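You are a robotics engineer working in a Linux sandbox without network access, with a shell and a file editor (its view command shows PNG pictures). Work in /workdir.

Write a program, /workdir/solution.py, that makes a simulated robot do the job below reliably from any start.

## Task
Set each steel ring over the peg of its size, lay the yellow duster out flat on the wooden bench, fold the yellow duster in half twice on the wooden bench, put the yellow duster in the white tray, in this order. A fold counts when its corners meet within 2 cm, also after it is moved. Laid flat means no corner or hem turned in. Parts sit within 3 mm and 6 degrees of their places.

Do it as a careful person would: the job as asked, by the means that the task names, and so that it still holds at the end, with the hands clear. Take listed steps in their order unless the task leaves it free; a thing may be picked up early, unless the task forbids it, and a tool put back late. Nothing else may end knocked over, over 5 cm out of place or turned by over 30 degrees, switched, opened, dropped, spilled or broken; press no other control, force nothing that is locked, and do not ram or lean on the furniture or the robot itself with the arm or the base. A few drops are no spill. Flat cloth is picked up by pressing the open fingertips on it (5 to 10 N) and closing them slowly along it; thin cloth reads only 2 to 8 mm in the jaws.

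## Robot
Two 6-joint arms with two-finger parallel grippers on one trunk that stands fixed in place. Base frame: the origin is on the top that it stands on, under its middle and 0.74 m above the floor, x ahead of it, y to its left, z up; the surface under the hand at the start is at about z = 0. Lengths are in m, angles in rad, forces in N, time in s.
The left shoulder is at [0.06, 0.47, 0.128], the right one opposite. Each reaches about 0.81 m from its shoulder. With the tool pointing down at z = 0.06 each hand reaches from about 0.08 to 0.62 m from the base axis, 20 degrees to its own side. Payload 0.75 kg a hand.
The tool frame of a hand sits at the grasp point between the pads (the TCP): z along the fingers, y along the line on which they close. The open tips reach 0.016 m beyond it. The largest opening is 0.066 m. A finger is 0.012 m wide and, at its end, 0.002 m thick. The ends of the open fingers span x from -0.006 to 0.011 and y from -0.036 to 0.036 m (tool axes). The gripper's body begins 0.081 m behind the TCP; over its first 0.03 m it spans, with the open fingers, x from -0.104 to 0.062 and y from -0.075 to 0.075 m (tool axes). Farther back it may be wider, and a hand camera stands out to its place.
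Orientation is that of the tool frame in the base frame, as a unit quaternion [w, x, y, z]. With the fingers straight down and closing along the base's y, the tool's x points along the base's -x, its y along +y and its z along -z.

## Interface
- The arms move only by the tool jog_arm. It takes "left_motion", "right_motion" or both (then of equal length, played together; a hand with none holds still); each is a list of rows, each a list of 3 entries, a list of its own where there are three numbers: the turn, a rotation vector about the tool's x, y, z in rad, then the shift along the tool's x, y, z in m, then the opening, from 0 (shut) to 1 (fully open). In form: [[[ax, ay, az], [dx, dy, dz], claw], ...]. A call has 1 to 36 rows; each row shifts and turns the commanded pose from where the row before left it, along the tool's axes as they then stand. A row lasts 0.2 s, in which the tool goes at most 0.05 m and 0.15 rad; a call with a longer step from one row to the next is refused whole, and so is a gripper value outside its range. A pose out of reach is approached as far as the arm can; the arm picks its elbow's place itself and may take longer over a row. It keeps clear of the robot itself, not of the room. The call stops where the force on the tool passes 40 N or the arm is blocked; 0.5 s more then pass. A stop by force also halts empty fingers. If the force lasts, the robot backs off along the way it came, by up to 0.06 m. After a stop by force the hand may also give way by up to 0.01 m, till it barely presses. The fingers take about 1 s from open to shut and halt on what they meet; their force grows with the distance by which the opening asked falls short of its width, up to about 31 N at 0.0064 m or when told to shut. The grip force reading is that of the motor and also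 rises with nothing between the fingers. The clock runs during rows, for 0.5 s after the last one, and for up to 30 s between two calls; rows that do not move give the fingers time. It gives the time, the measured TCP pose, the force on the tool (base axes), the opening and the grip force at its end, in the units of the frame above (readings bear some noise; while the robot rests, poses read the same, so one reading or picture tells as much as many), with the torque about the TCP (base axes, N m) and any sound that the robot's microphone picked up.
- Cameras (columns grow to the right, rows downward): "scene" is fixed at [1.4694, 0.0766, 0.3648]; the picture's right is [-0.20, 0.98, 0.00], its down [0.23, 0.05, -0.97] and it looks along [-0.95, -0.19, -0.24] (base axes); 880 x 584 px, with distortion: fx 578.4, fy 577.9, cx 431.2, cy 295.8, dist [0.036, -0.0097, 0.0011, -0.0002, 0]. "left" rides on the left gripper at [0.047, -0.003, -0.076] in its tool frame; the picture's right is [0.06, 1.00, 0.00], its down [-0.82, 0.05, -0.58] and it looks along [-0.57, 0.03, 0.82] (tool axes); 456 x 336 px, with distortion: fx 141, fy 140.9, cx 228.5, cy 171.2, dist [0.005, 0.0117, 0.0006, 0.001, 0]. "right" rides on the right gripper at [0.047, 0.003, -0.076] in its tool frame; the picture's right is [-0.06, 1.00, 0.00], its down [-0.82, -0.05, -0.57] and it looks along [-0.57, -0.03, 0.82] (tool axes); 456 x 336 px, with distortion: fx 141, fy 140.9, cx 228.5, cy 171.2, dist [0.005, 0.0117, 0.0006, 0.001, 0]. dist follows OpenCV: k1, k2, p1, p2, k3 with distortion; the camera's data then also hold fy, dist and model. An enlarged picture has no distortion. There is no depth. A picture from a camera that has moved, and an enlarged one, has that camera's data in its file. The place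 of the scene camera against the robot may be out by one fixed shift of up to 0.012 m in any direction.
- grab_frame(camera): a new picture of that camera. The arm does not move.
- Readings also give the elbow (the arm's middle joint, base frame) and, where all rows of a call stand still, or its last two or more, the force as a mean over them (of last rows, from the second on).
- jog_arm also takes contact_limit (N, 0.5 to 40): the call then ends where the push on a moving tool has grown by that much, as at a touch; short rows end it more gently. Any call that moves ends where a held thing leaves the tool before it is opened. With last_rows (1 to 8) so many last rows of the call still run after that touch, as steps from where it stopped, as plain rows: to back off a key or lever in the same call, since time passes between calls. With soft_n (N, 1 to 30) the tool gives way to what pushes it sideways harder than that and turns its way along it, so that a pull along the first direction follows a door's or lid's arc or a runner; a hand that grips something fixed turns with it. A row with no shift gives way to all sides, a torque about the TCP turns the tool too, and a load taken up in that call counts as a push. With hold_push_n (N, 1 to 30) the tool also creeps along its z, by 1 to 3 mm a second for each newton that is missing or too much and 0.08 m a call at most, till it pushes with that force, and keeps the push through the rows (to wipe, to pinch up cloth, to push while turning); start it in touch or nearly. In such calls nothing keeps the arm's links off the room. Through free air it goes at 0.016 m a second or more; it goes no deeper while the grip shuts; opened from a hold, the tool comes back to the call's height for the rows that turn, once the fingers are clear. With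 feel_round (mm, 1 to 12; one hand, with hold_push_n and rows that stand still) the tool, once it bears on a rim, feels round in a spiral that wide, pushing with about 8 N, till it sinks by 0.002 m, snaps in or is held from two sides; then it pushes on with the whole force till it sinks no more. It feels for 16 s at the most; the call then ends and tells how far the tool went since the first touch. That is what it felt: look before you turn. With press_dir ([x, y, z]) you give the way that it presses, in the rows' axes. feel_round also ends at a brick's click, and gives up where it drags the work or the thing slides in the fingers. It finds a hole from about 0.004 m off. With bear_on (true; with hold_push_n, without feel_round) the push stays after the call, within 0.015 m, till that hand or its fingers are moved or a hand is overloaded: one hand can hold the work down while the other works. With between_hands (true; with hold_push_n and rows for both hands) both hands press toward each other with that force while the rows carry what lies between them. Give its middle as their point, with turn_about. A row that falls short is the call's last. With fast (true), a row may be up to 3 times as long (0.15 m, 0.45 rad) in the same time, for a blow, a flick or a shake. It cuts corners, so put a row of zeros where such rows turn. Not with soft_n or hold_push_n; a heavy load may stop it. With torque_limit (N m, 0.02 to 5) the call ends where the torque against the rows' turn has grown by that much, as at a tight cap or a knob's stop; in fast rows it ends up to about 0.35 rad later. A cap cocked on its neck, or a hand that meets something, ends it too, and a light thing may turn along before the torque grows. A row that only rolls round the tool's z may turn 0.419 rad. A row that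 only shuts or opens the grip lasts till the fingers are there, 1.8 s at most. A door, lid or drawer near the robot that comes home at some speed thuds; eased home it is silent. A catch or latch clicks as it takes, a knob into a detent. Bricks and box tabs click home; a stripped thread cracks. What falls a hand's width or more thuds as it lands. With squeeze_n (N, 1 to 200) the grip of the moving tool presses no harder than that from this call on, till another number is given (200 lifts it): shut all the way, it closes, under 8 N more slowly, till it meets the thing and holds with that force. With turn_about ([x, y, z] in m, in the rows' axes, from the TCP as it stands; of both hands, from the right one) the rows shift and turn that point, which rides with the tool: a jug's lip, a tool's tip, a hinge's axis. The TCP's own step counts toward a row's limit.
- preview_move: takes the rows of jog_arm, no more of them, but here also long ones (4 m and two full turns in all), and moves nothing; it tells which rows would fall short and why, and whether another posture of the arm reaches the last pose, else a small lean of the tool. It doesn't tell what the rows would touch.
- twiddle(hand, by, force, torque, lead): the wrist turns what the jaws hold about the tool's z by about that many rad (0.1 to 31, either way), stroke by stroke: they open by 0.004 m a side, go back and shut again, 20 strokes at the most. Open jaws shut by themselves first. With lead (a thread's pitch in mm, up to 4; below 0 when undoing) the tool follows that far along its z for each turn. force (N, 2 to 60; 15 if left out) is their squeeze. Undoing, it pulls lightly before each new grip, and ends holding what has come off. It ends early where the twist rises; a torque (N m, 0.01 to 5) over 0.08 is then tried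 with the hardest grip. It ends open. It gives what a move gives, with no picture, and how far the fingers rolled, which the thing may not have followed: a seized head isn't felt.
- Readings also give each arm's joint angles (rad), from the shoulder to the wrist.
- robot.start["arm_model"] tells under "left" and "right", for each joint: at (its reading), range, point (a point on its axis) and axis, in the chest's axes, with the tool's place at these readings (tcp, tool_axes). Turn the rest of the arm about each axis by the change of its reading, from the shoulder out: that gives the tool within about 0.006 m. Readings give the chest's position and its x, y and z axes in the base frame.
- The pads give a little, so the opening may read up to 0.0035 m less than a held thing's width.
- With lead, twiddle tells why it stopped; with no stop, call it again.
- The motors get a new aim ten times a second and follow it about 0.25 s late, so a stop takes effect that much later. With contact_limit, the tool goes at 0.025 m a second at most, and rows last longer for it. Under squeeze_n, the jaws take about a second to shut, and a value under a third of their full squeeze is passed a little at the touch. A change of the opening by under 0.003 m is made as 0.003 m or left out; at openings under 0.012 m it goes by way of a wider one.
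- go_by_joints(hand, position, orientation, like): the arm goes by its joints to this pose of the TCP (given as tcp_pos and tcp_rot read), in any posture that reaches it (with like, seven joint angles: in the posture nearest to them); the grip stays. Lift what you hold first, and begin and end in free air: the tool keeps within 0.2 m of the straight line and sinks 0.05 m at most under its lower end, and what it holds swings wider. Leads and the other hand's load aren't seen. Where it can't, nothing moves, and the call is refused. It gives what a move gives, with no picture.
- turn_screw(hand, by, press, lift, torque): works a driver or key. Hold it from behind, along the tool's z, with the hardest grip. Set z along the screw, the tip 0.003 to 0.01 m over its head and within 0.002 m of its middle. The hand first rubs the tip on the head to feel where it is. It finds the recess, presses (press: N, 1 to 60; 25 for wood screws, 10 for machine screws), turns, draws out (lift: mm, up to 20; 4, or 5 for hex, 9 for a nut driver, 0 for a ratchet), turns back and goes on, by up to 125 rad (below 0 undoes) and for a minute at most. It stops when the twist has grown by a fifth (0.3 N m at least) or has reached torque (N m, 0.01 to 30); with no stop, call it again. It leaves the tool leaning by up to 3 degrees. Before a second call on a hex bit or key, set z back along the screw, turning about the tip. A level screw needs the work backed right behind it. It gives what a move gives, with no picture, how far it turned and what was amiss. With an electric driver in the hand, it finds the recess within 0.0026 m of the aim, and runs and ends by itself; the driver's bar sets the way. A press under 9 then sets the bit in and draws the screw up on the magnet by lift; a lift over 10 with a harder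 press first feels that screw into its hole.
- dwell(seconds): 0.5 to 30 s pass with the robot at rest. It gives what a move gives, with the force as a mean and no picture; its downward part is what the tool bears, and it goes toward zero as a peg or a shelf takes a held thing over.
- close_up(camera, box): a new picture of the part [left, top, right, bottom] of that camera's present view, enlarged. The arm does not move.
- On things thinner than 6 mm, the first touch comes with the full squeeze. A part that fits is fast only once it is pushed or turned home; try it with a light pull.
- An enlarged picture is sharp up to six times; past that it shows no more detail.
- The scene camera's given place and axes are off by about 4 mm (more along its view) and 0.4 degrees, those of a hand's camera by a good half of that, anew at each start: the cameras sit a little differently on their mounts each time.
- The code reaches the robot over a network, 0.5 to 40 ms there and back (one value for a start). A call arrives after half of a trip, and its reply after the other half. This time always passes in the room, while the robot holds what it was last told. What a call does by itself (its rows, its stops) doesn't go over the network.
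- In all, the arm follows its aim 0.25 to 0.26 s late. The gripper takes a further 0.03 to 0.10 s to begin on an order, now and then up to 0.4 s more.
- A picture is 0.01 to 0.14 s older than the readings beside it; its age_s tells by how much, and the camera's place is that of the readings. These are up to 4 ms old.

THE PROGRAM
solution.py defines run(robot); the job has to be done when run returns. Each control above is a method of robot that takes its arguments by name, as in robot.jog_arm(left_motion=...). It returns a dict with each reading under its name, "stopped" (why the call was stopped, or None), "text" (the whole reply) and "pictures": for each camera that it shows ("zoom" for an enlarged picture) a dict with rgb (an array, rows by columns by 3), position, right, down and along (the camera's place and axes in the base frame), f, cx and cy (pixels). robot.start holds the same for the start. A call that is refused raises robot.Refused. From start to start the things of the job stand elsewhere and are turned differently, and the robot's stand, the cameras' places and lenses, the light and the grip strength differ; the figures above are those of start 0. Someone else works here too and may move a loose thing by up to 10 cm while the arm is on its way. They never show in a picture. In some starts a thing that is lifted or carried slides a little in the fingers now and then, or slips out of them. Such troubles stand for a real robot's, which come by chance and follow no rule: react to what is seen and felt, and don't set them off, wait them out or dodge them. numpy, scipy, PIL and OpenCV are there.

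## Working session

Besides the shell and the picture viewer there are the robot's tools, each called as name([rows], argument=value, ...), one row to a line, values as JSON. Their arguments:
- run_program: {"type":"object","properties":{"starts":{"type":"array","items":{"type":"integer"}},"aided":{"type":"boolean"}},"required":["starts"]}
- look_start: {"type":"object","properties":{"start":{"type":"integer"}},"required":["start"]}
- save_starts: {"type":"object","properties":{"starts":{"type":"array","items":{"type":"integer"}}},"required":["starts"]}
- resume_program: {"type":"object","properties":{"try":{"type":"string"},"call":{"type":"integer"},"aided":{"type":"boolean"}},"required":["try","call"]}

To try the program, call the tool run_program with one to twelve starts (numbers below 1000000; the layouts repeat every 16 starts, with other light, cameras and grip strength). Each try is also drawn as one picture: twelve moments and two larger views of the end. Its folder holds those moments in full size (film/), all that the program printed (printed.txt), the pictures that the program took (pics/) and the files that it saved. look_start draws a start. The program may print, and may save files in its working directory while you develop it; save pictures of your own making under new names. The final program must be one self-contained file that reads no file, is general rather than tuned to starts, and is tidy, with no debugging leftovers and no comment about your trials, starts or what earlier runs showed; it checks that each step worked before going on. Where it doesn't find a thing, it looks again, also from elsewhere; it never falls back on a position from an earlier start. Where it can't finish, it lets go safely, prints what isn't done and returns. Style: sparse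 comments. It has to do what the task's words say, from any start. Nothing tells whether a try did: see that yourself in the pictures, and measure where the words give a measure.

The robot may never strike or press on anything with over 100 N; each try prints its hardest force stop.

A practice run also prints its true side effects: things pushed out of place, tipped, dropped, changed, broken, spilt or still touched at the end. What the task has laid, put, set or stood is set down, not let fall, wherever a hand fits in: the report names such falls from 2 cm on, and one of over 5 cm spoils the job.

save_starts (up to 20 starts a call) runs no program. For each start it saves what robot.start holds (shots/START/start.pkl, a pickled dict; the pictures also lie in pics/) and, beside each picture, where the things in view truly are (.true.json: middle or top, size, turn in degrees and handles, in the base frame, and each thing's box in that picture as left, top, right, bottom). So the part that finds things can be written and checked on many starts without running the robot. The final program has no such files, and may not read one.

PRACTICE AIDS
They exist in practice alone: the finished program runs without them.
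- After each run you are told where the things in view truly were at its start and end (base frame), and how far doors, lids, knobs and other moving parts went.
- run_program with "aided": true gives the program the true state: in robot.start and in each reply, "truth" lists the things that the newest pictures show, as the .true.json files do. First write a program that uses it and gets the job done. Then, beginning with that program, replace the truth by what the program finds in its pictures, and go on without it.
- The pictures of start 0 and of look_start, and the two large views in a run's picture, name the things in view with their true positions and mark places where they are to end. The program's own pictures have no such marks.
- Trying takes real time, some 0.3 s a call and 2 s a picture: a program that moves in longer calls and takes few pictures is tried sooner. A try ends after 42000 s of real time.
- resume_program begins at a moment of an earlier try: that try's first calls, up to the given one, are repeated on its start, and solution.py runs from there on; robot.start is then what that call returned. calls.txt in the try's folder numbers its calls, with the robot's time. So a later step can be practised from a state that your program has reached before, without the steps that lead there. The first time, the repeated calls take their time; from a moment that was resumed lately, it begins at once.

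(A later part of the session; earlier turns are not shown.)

```bash
cd /workdir && cat exp/mockres.py | head -30; for f in build.sh mk.sh dev.sh; do [ -f $f ] && cat $f; done; ls src; cat src/dev.py | head -150; cat src/head.py
```

```text
"""python3 exp/mockres.py RUN START CALL: smoke test of a resumed program"""
import sys,os,pickle,importlib.util,numpy as np
sys.path.insert(0,'/workdir/exp'); import mock
run,n,call=sys.argv[1],int(sys.argv[2]),int(sys.argv[3]); t=float(open(f'/workdir/runs/{run}_start{n}/calls.txt').read().split('\n')[call-1].split()[1])
d=f'/tmp/mock/000_start{n}'; os.system(f'rm -rf {d}'); os.makedirs(d); os.chdir(d)
sp=importlib.util.spec_from_file_location('sol','/workdir/solution.py'); m=importlib.util.module_from_spec(sp); sp.loader.exec_module(m)
M=min(m.records(f'/workdir/runs/{run}_start{n}/moves.pkl'),key=lambda x:abs(x['r']['time']-t)); r=mock.Robot(n); base=r.start; r.t=t
for h in r.p: r.p[h],r.R[h]=M['sent'][h]
for x in r.rings.values(): x['centre']=[.5,-.3,.033]
r.state=9; r.cloth=np.array([[.23,.1,0],[.375,.1,0],[.375,.245,0],[.23,.245,0]]); r.T['yellow duster'].update(own_corners=[[.2,.2,0]]*4,lies_open=.25)
class W:
    Refused=mock.Refused; start=dict(M['r'])
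    def __getattr__(s,k): return getattr(r,k)
m.run(W()); print('sim s',round(r.t-t),'calls',r.calls,'pics',r.pics)
#!/bin/sh
# build.sh MAIN
cd /workdir && cat src/core.py src/dev.py src/see.py src/sheet.py src/rings.py src/cloth.py $1 > solution.py
cloth.py
cloth_v10.py
cloth_v11.py
cloth_v12.py
cloth_v13.py
cloth_v14.py
cloth_v2.py
cloth_v3.py
cloth_v4.py
cloth_v5.py
cloth_v6.py
cloth_v7.py
cloth_v8.py
cloth_v9.py
core.py
core_old.py
core_v1.py
core_v10.py
core_v11.py
core_v12.py
core_v13.py
core_v14.py
core_v5.py
core_v8.py
core_v9.py
dev.py
dev_v10.py
dev_v11.py
dev_v12.py
dev_v13.py
dev_v6.py
dev_v7.py
dev_v8.py
dev_v9.py
final_v13.txt
final_v14.txt
head.py
main.py
main_v13.py
main_v14.py
rings.py
rings_v1.py
rings_v10.py
rings_v11.py
rings_v12.py
rings_v13.py
rings_v14.py
rings_v7.py
rings_v8.py
rings_v9.py
see.py
see_old.py
see_v1.py
see_v11.py
see_v12.py
see_v13.py
see_v14.py
sheet.py
sheet_v10.py
sheet_v11.py
sheet_v12.py
sheet_v13.py
sheet_v14.py
sheet_v7.py
sheet_v8.py
sheet_v9.py
import os, time, pickle, traceback
_LOG = open('log.txt', 'w', buffering=1)
_T0 = time.time()
DEV = {'truth': None, 'pics': 0, 't': 0, 'tag': '', 'n': 0}
START = int(os.getcwd().split('start')[-1].split('_')[0])
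NAMES = {'eight': 8, 'twelve': 12, 'sixteen': 16, 'twenty': 20, 'twenty-four': 24, 'thirty': 30}
def log(*a):
    with np.printoptions(precision=4, suppress=True, linewidth=220):
        print(*a, file=_LOG)
def dev_note(body, r, rows=None, options=None):
    dev_merge(r); dt = r['time'] - DEV['t']; DEV['t'] = r['time']; DEV['n'] += 1
    DEV['read'] = {k: v for k, v in r.items() if k not in ('pictures', 'truth', 'text')}
    if time.time() - _T0 > DEV.get('limit', 1e9): raise SystemExit
    extra = [l[:200] for l in r['text'].split('\n') if not l.startswith(('left_', 'right_', 'chest', 'time', 'left joints allow', 'right joints allow', 'stops so far', 'truth'))]
    s = f"  [{time.time()-_T0:.0f}s t={r['time']:.1f} #{DEV['n']}]"
    for h in body.hands:
        if rows is None or h.side + '_motion' in rows:
            a = h.aim; e = (h.now - a) * 1000
            s += f" {h.side[0].upper()} {np.round(a,3).tolist()} e {np.round(e[:3],1).tolist()}{np.round(e[3:]).astype(int).tolist()} F {h.force.tolist()} w {h.width*1000:.1f}"
    log(s, *extra)
    with open('moves.pkl', 'ab') as f:
        pickle.dump(dict(r={k: v for k, v in r.items() if k not in ('pictures', 'truth')}, sent={h.side: h.sent for h in body.hands}, rows=rows, options=options), f)
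def dev_truth(name):
    T = [t for t in (DEV['truth'] or []) if name in t['name']]
    return T[0] if T else None
def dev_ring(bore):
    T = [t for t in (DEV['truth'] or []) if 'setting ring' in t['name'] and NAMES[t['name'].split()[0]] == bore]
    return T[0] if T else None
def dev_peg(bore):
    T = dev_truth('ring stand')
    return None if T is None else at(T['centre'], PEG_TOP) + [PEG_PLACE[bore] - 0.12, 0, 0]
def dev_cloth(tag=''):
    T = dev_truth('yellow duster')
    if T is None: return None
    c = np.array(T['own_corners'])
    log('DUSTER', tag, 'open', T['lies_open'], 'top', T['top_z'], 'own', T['own_corners'], 'sides', np.linalg.norm(c-np.roll(c,-1,0),axis=1).round(3), 'diag', np.linalg.norm(c[:2]-c[2:],axis=1).round(3))
    return T
def dev_pic(reply, name, box, body):
    p = list(reply['pictures'].values())[0]
    dev_merge(reply); DEV['n'] += 1
    e = dict(cam=name, box=box, tag=DEV['tag'], pic=dict(p, rgb=None), truth=reply.get('truth'), t=DEV['t'], n=DEV['pics'],
             read=DEV.get('read'), png=cv2.imencode('.png', p['rgb'])[1].tobytes())
    if name != 'scene': e['errors'] = getattr(body, name).errors.copy()
    with open('log.pkl', 'ab') as f: pickle.dump(e, f)
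    log('  pic', DEV['pics'], name, DEV['tag']); DEV['pics'] += 1
def dev_merge(r):
    DEV['truth'] = list({t['name']: t for t in (DEV['truth'] or []) + (r.get('truth') or [])}.values())
def dev_marks(R):
    log('MARKS stand', R.stand.place if R.stand else None, {b: (((m.place[:3] - dev_ring(b)['centre'] - [0, 0, .007]) * 1000).round().tolist() if dev_ring(b) else m.place[:3].round(3).tolist()) for b, m in R.loose.items()})
    for h in R.body.hands: log('   errors', h.side, (h.errors * 1000).round(1))
def dev_grasp(hand, ring, pose):
    T = dev_ring(ring.bore)
    log('GRASP', hand.side, ring.bore, ring.middle, 'tilt', round(np.degrees(ring.tilt)), 'swing', round(np.degrees(pose[3] - hand.bearing(pose))), 'tool', round(np.degrees(pose[4])), *([] if not T else ['err', ((ring.middle - T['centre']) * 1000).round(1), T['tilt']]))
def dev_held(hand, held, ring, peg):
    T = dev_ring(ring.bore); P = dev_peg(ring.bore); seen = Held(hand, ring)
    log('HELD', ring.bore, 'score', round(ring.score, 2), 'was', (held.middle * 1000).round(1), round(np.degrees(held.tilt), 1), 'seen', (seen.middle * 1000).round(1), round(np.degrees(seen.tilt), 1), 'lean', np.degrees(ring.lean).round(1),
        *([] if not T or P is None else ['relerr', ((ring.middle - peg - T['centre'] + P) * 1000).round(1), 'ringz', round((ring.middle[2] - T['centre'][2]) * 1000, 1), 'tilt', T['tilt']]))
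def dev_over(R, hand, held, peg):
    T = dev_ring(held.bore); P = dev_peg(held.bore)
    if T and P is not None: log('OVER', held.bore, ((T['centre'] - P) * 1000).round(1), T['tilt'])
def dev_placed(view, ring, peg):
    T = dev_ring(ring.bore); P = dev_peg(ring.bore)
    log('PLACED', ring.bore, 'score', round(ring.score, 2), 'off', ((view.ground(view.project(ring.top), SEAT + THICK) - peg) * 1000).round(1)[:2], 'z', round(ring.top[2] * 1000, 1), 'tilt', round(np.degrees(ring.tilt), 1), *([] if not T or P is None else ['true', ((T['centre'] - P) * 1000).round(1), T['tilt']]))
def dev_scene(body, P, zoom, tag):
    ref = body.robot.start['pictures']['scene']; q = (np.array(P) - ref['position']) @ np.array([ref['right'], ref['down'], ref['along']]).T
    size = np.array(ref['rgb'].shape[1::-1]); c = np.clip(ref['f'] * q[:2] / q[2] + [ref['cx'], ref['cy']] - size / zoom / 2, 0, size - size / zoom)
    box = np.r_[c, c + size / zoom].astype(int).tolist(); DEV['tag'] = tag
    dev_pic(body.robot.close_up(camera='scene', box=box), 'scene', box, body)
DEV.update(step='', lays=0)
V = {}
def dev_cloth(tag=''):
    T = dev_truth('yellow duster')
    if T is None: return None
    c = np.array(T['own_corners'])
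    log('DUSTER', tag, 'open', T['lies_open'], 'top', T['top_z'], 'own', (c * 1000).round().astype(int).tolist(), 'sides', (np.linalg.norm(c-np.roll(c,-1,0),axis=1) * 1000).round().astype(int), 'diag', (np.linalg.norm(c[:2]-c[2:],axis=1) * 1000).round().astype(int))
    return T
def dev_sheet(D, sheet):
    c = sheet.squared()
    log('SHEET', f"t={DEV['t']:.0f} folds", D.folds, 'sm', int(D.smoothed), 'area %.3f' % sheet.area, sheet.whole, 'box', (sides(sheet.frame())[:2] * 1000).round(), 'sides', (sides(c) * 1000).round(), 'blunt', [round(float(k.flaw)) for k in c], 'all', [(int(k.tip[0] * 1000), int(k.tip[1] * 1000), round(float(k.flaw), 1)) for k in sheet.corners])
    dev_cloth('sheet')
    if D.folds or sheet.area > 0.9: dev_scene(D.body, sheet.middle, 2.6 + D.folds, f'state{D.folds}')
def dev_measure(D, sheet, rough, c):
    T = dev_truth('yellow duster'); P = np.array([k.tip for k in c]); extra = []
    if T and not D.folds:
        o = np.array(T['own_corners']); o = o[[norm(o - p).argmin() for p in P]]; d = (P - o)[:, :2]
        extra = ['own', [int(norm(np.array(T['own_corners']) - p).argmin()) for p in P], 'z', (o[:, 2] * 1000).round().astype(int).tolist(), 'err', (d * 1000).round().astype(int).tolist()]
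    log('MEASURE', D.folds, 'blunt', [round(float(k.flaw)) for k in c], 'sides', (sides(c) * 1000).round().astype(int).tolist(), 'dents', [round(sheet.hem(s).max() * 1000) for s in range(4)],
        'moved', ((P - [k.tip for k in rough])[:, :2] * 1000).round().astype(int).tolist(), *extra)
def dev_tamp(body, hand, corner):
    DEV['tag'] = 'tamp'; body.picture(hand, corner.tip + 0.01 * corner.inward, 2.0); T = dev_truth('yellow duster')
    if T: o = np.array(T['own_corners']); k = norm(o - corner.tip).argmin(); log('TAMP own', k, 'z', round(o[k, 2] * 1000))
def dev_tip(hand, guess, seen):
    log('TIP', DEV['tag'], hand.side, (guess.tip[:2] * 1000).round(), *([None] if seen is None else ['moved', ((seen.tip - guess.tip)[:2] * 1000).round(), 'in', round(np.degrees(heading(seen.inward))), 'flaw', round(seen.flaw, 1), getattr(seen, 'parts', np.zeros(1)).round(1)]))
def dev_pinch(body, hand, opening, info):
    DEV['tag'] = 'up ' + DEV['step']; body.picture(hand, hand.tips - 0.03 * UP, 2.2)
    log('PINCH', DEV['step'], hand.side, round(opening * 1000), info, 'w', round(hand.width * 1000, 1), 'OK' if hand.width > 0.0008 else 'FAIL')
    T = dev_truth('yellow duster')
    if T: log('   corners from tips', ((np.array(T['own_corners']) - hand.tips) * 1000).round().astype(int).tolist())
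def dev_down(body, poses):
    for h, p in poses.items(): log('DOWN', DEV['step'], h.side, ((h.now - p)[:3] * 1000).round(1), h.force, 'w', round(h.width * 1000, 1))
    dev_scene(body, np.mean([h.tips for h in poses], 0) + [0.05, 0, 0], 3, 'down ' + DEV['step']); dev_cloth('down ' + DEV['step'])
    if DEV['step'] == 'fold2': DEV['tag'] = 'land fold2'; body.picture(body.left, body.left.tips - [0.045, 0.02, 0.005], 1.8)
def dev_hang(body):
    tag = DEV['tag']; dev_scene(body, np.mean([h.tips for h in body.hands if h.grip < 0.1], 0) - 0.13 * UP, 2.2, 'hang ' + DEV['step']); dev_cloth('hang ' + DEV['step']); DEV['tag'] = tag
def dev_spread():
    T = dev_truth('yellow duster')
    if T is None: return 0
    c = np.array(T['own_corners']); return norm(c[:, None] - c).max()
def dev_packet(tag, body=None, point=None, *extra):
    if body is not None: dev_scene(body, point, 5, 'packet ' + tag)
    T = dev_truth('yellow duster')
    if T: log('PACKET', DEV['step'], tag, 'own', (np.array(T['own_corners']) * 1000).round().astype(int).tolist(), 'spread', round(dev_spread() * 1000), 'open', T['lies_open'], 'top', T['top_z'], *extra)
def dev_excess(D, corner, excess, tag):
    hand = D.body.left; DEV['tag'] = 'zoom ' + tag; D.body.picture(hand, corner.tip + 0.015 * corner.inward, 4.5)
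    dev_packet(tag, D.body, corner.tip + 0.05 * corner.inward, 'excess', (excess * 1000).round().astype(int).tolist())
def dev_own():
    T = dev_truth('yellow duster'); return np.zeros((4, 3)) if T is None else np.array(T['own_corners'])
def dev_slide(D, tag, info):
    hand = D.body.left
    if tag != 'moved': dev_scene(D.body, hand.tips, 3.5, 'slide ' + tag)
    log('SLIDE', D.folds, tag, info, 'tips', (hand.tips * 1000).round(1), 'F', hand.force, 'own', (dev_own() * 1000).round().astype(int).tolist())
def dev_ends(D, corners, target, seen, end):
    log('ENDS over', [(c.tip[:2] * 1000).round().tolist() for c in corners], 'target', (target.tip * 1000).round(1), round(target.flaw), 'seen', (seen.tip * 1000).round(1), round(seen.flaw), 'end', (end * 1000).round(1), 'own', (dev_own() * 1000).round().astype(int).tolist())
def dev_jaws(D, tag, point):
    hand = D.body.left
    if tag == 'shut': DEV['tag'] = 'jaws ' + tag; D.body.picture(hand, hand.tips, 1.0)
    dev_scene(D.body, point, 6, 'edge ' + tag)
    log('JAWS', tag, 'tips-point', ((hand.tips - point) * 1000).round(1), 'roll', round(hand.now[5], 3), 'w', round(hand.width * 1000, 1), 'F', hand.force, 'own', (dev_own() * 1000).round().astype(int).tolist())
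def dev_clamp(D, end, held):
    log('PINCH fold2 left 60 held', ((held - end) * 1000).round(1), 'w', round(D.body.left.width * 1000, 1), 'OK')
def dev_late(body, tag, point, centre):
    dev_packet(tag, body, point); DEV['tag'] = tag + ' fold2'; body.picture(body.left, centre, 1.8)
def dev_aslant(corner, flaw):
    o = dev_own(); log('ASLANT', round(flaw, 1), 'from above', round(corner.flaw, 1), 'z', round(o[norm(o - corner.tip).argmin(), 2] * 1000))
"""Sets the steel rings over their pegs, lays the duster flat, folds it twice and puts it in the tray.

Everything is found with the hand cameras; sightings of things that stay in place also tell the arms' errors.
"""
```

```bash
cd /workdir && md5sum solution.py src/final_v14.txt /tmp/v15.py && diff src/final_v14.txt /tmp/v15.py | head -120; grep -l "pkl\|arm_model" exp/*.py src/*.py *.py 2>/dev/null | tr '\n' ' '; ls shots | tr '\n' ' '
```

```text
7c3841e9ca4ee1a9ea4963941c5c4e63  solution.py
7c3841e9ca4ee1a9ea4963941c5c4e63  src/final_v14.txt
955cf043d8ab5f379858e16d83399301  /tmp/v15.py
15c15
< ROBOT_TIME, REAL_TIME = 4500.0, 14700.0
---
> ROBOT_TIME, REAL_TIME = 4500.0, 38000.0
501a502
>         self.upright = self.tilt > 1.5
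539a541,574
> def upright_edges(middle, yaw, bore, sight):
>     """Edges that show of a ring that stands on its rim and faces one way; the last eight points lie across the rim."""
>     axis = level(yaw)
>     side, face, radius = unit(np.cross(sight, axis)), axis * THICK / 2, (OUTER[bore] - CHAMFER) / 2
>     spokes = ROUND @ np.array([side, np.cross(axis, side), axis])
>     near, hole, far = spokes, spokes[::2], spokes[19:]
>     ends = [sign * radius * side + share * face for sign in (-1, 1) for share in np.linspace(-0.6, 0.6, 4)]
>     points = np.r_[near * radius + face, hole * bore / 2000 + face, far * radius - face, ends]
>     return middle[..., None, :] + points, np.r_[np.cross(axis, np.r_[near, hole, far]), [axis] * 8]
> 
> 
> def fit_upright(view, point, bores, ground, ahead):
>     """The ring standing on its rim that best fits the picture round a point; its top is the face that is not ahead."""
>     sight = unit(point - view.pos)
>     ticks = np.arange(-0.018, 0.0181, 0.0015)
>     shifts = np.stack(np.meshgrid(ticks, ticks, [0.0]), -1).reshape(-1, 3)
>     coarse, fine = (view.grain(max(1.0, blur / view.pixel(point))) for blur in (0.001, 0.0005))
>     trials, rings = [], []
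>     for bore in bores:
>         places = view.ground(view.project(point), ground + OUTER[bore] / 2) + shifts
>         for yaw in heading(-sight) + np.linspace(-np.pi / 2, np.pi / 2, 19):
>             match = view.agreement(coarse, *upright_edges(places, yaw, bore, sight)).mean(1)
>             trials.append((match.max(), bore, places[match.argmax()], yaw))
>     for _, bore, place, yaw in sorted(trials, key=lambda trial: -trial[0])[:4]:
>         def model(x):
>             return upright_edges(x[:3], x[3], bore, sight)
>         x, _ = view.snap(model, np.r_[place, yaw], np.array([0.004, 0.004, 0.001, 0.15]), (0.002, 0.0012, 0.001))
>         match = view.agreement(fine, *model(x))
>         axis = level(x[3]) * np.copysign(1.0, -level(x[3]) @ ahead)
>         score = min(match.mean(), match[-8:-4].mean() + 0.2, match[-4:].mean() + 0.2)
>         rings.append(Ring(x[:3] + axis * THICK / 2, np.cross(UP, axis)[:2] * np.pi / 2, bore, score))
>     return max(rings, key=lambda ring: ring.score)
> 
> 
983c1018,1022
<                         self.note(close, fit_ring(close, top, 0.005 if first else 0.009, self.missing()), slack)
---
>                         ring = fit_ring(close, top, 0.005 if first else 0.009, self.missing())
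>                         if not self.note(close, ring, slack) and self.searches > 1:
>                             ring = self.standing(close, ring, top)
>                             if ring:
>                                 self.loose.setdefault(ring.bore, Mark(np.r_[ring.top, 0.0], ring.top[2], 0.006))
1044a1084,1091
>     def standing(self, view, lying, point):
>         """The ring that stands on its rim at a point, if one fits there better than a lying one."""
>         if self.missing() and self.stand and not self.pegs_at(view, point)[1]:
>             ring = fit_upright(view, point, self.missing(), self.ground_under(view, lying, 0.0), level(view.hand.bearing(point)))
>             if ring.score > max(0.62, lying.score):
>                 return ring
>         return None
> 
1089c1136,1140
<                 wide = None if found else self.body.picture(hand, top, 1.2)
---
>                 upright = None if found else self.standing(view, ring, top)
>                 wide = None if found or upright else self.body.picture(hand, top, 1.2)
>             if upright:
>                 self.loose.pop(upright.bore, None)
>                 return view, upright
1136a1188
>         point = ring.middle if ring.upright else ring.middle + (0.002 + 0.003 * ring.tilt) * UP
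1143c1195
<                 pose = hand.pose(ring.middle + (0.002 + 0.003 * ring.tilt) * UP, yaw, tilt, GRASP, 0.006)
---
>                 pose = hand.pose(point, yaw, tilt, GRASP, 0.006)
exp/blunt.py exp/joints.py exp/lib0.py exp/mock.py exp/mockres.py exp/off.py exp/res.py exp/st1.py exp/util.py exp/z1.py exp/z2.py exp/z3.py exp/z4.py exp/z5.py exp/z6.py src/core.py src/core_old.py src/core_v1.py src/core_v10.py src/core_v11.py src/core_v12.py src/core_v13.py src/core_v14.py src/core_v5.py src/core_v8.py src/core_v9.py src/dev.py src/dev_v10.py src/dev_v11.py src/dev_v12.py src/dev_v13.py src/dev_v6.py src/dev_v7.py src/dev_v8.py src/dev_v9.py solution.py 0 1 10 11 12 13 14 15 17 2 20 24 3 39 4 5 6 7 8 9 
```

```bash
cd /workdir && cp /tmp/src_v14/core.py /tmp/src_v14/see.py /tmp/src_v14/rings.py src/ && sed -i 's/^ROBOT_TIME, REAL_TIME = 4500.0, 14700.0$/ROBOT_TIME, REAL_TIME = 4500.0, 38000.0/' src/core.py && sh final.sh && diff src/final_v14.txt solution.py; python3 -c "import solution; print('imports', callable(solution.run))"; timeout 15 python3 exp/lint.py | tail -5; timeout 50 python3 exp/mock.py 224 2>&1 | tail -4; diff src/final_v14.txt solution.py | wc -l
```

```text
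15c15
< ROBOT_TIME, REAL_TIME = 4500.0, 14700.0
---
> ROBOT_TIME, REAL_TIME = 4500.0, 38000.0
imports True
unused []
attrs never read set()
long []
["# Expected errors of an arm: six joint offsets, its base's shift, its camera's turn and shift.", '# How far each joint rests from its command: by its load, and to either side by its friction.', '# Balls that cover a gripper: their places in tool axes and their radii.', '# A picture that shows nothing of what is sought may also leave a fit without data.', '# Seen edge on, a ring would fit any straight line.', '# Each edge is followed toward the corner; its score peaks where it ends.', '# A level ring beside the stand cannot float: it is a larger one, lower down.', '# By how many millimetres each corner of the flat duster may fall short: near right, far right, far left, near left.', "# Ways to let go: the height at which the jaws open, and the fingers' path from there, outward and up.", '# The far right corner ends up hidden at the bottom, where one that has been bent turns under.', "# A finger that has got under the bench's top draws the hand down.", '# Until ironing moves the packet, the corners that the upper layers cover lie where they were last seen.']
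The corners look 3 mm apart after the second fold.
The corners look 2 mm apart in the tray.
The job is done.
224 time 428 calls 355 pics 95 cpu 15 rings 6 cloth state 7
4
```

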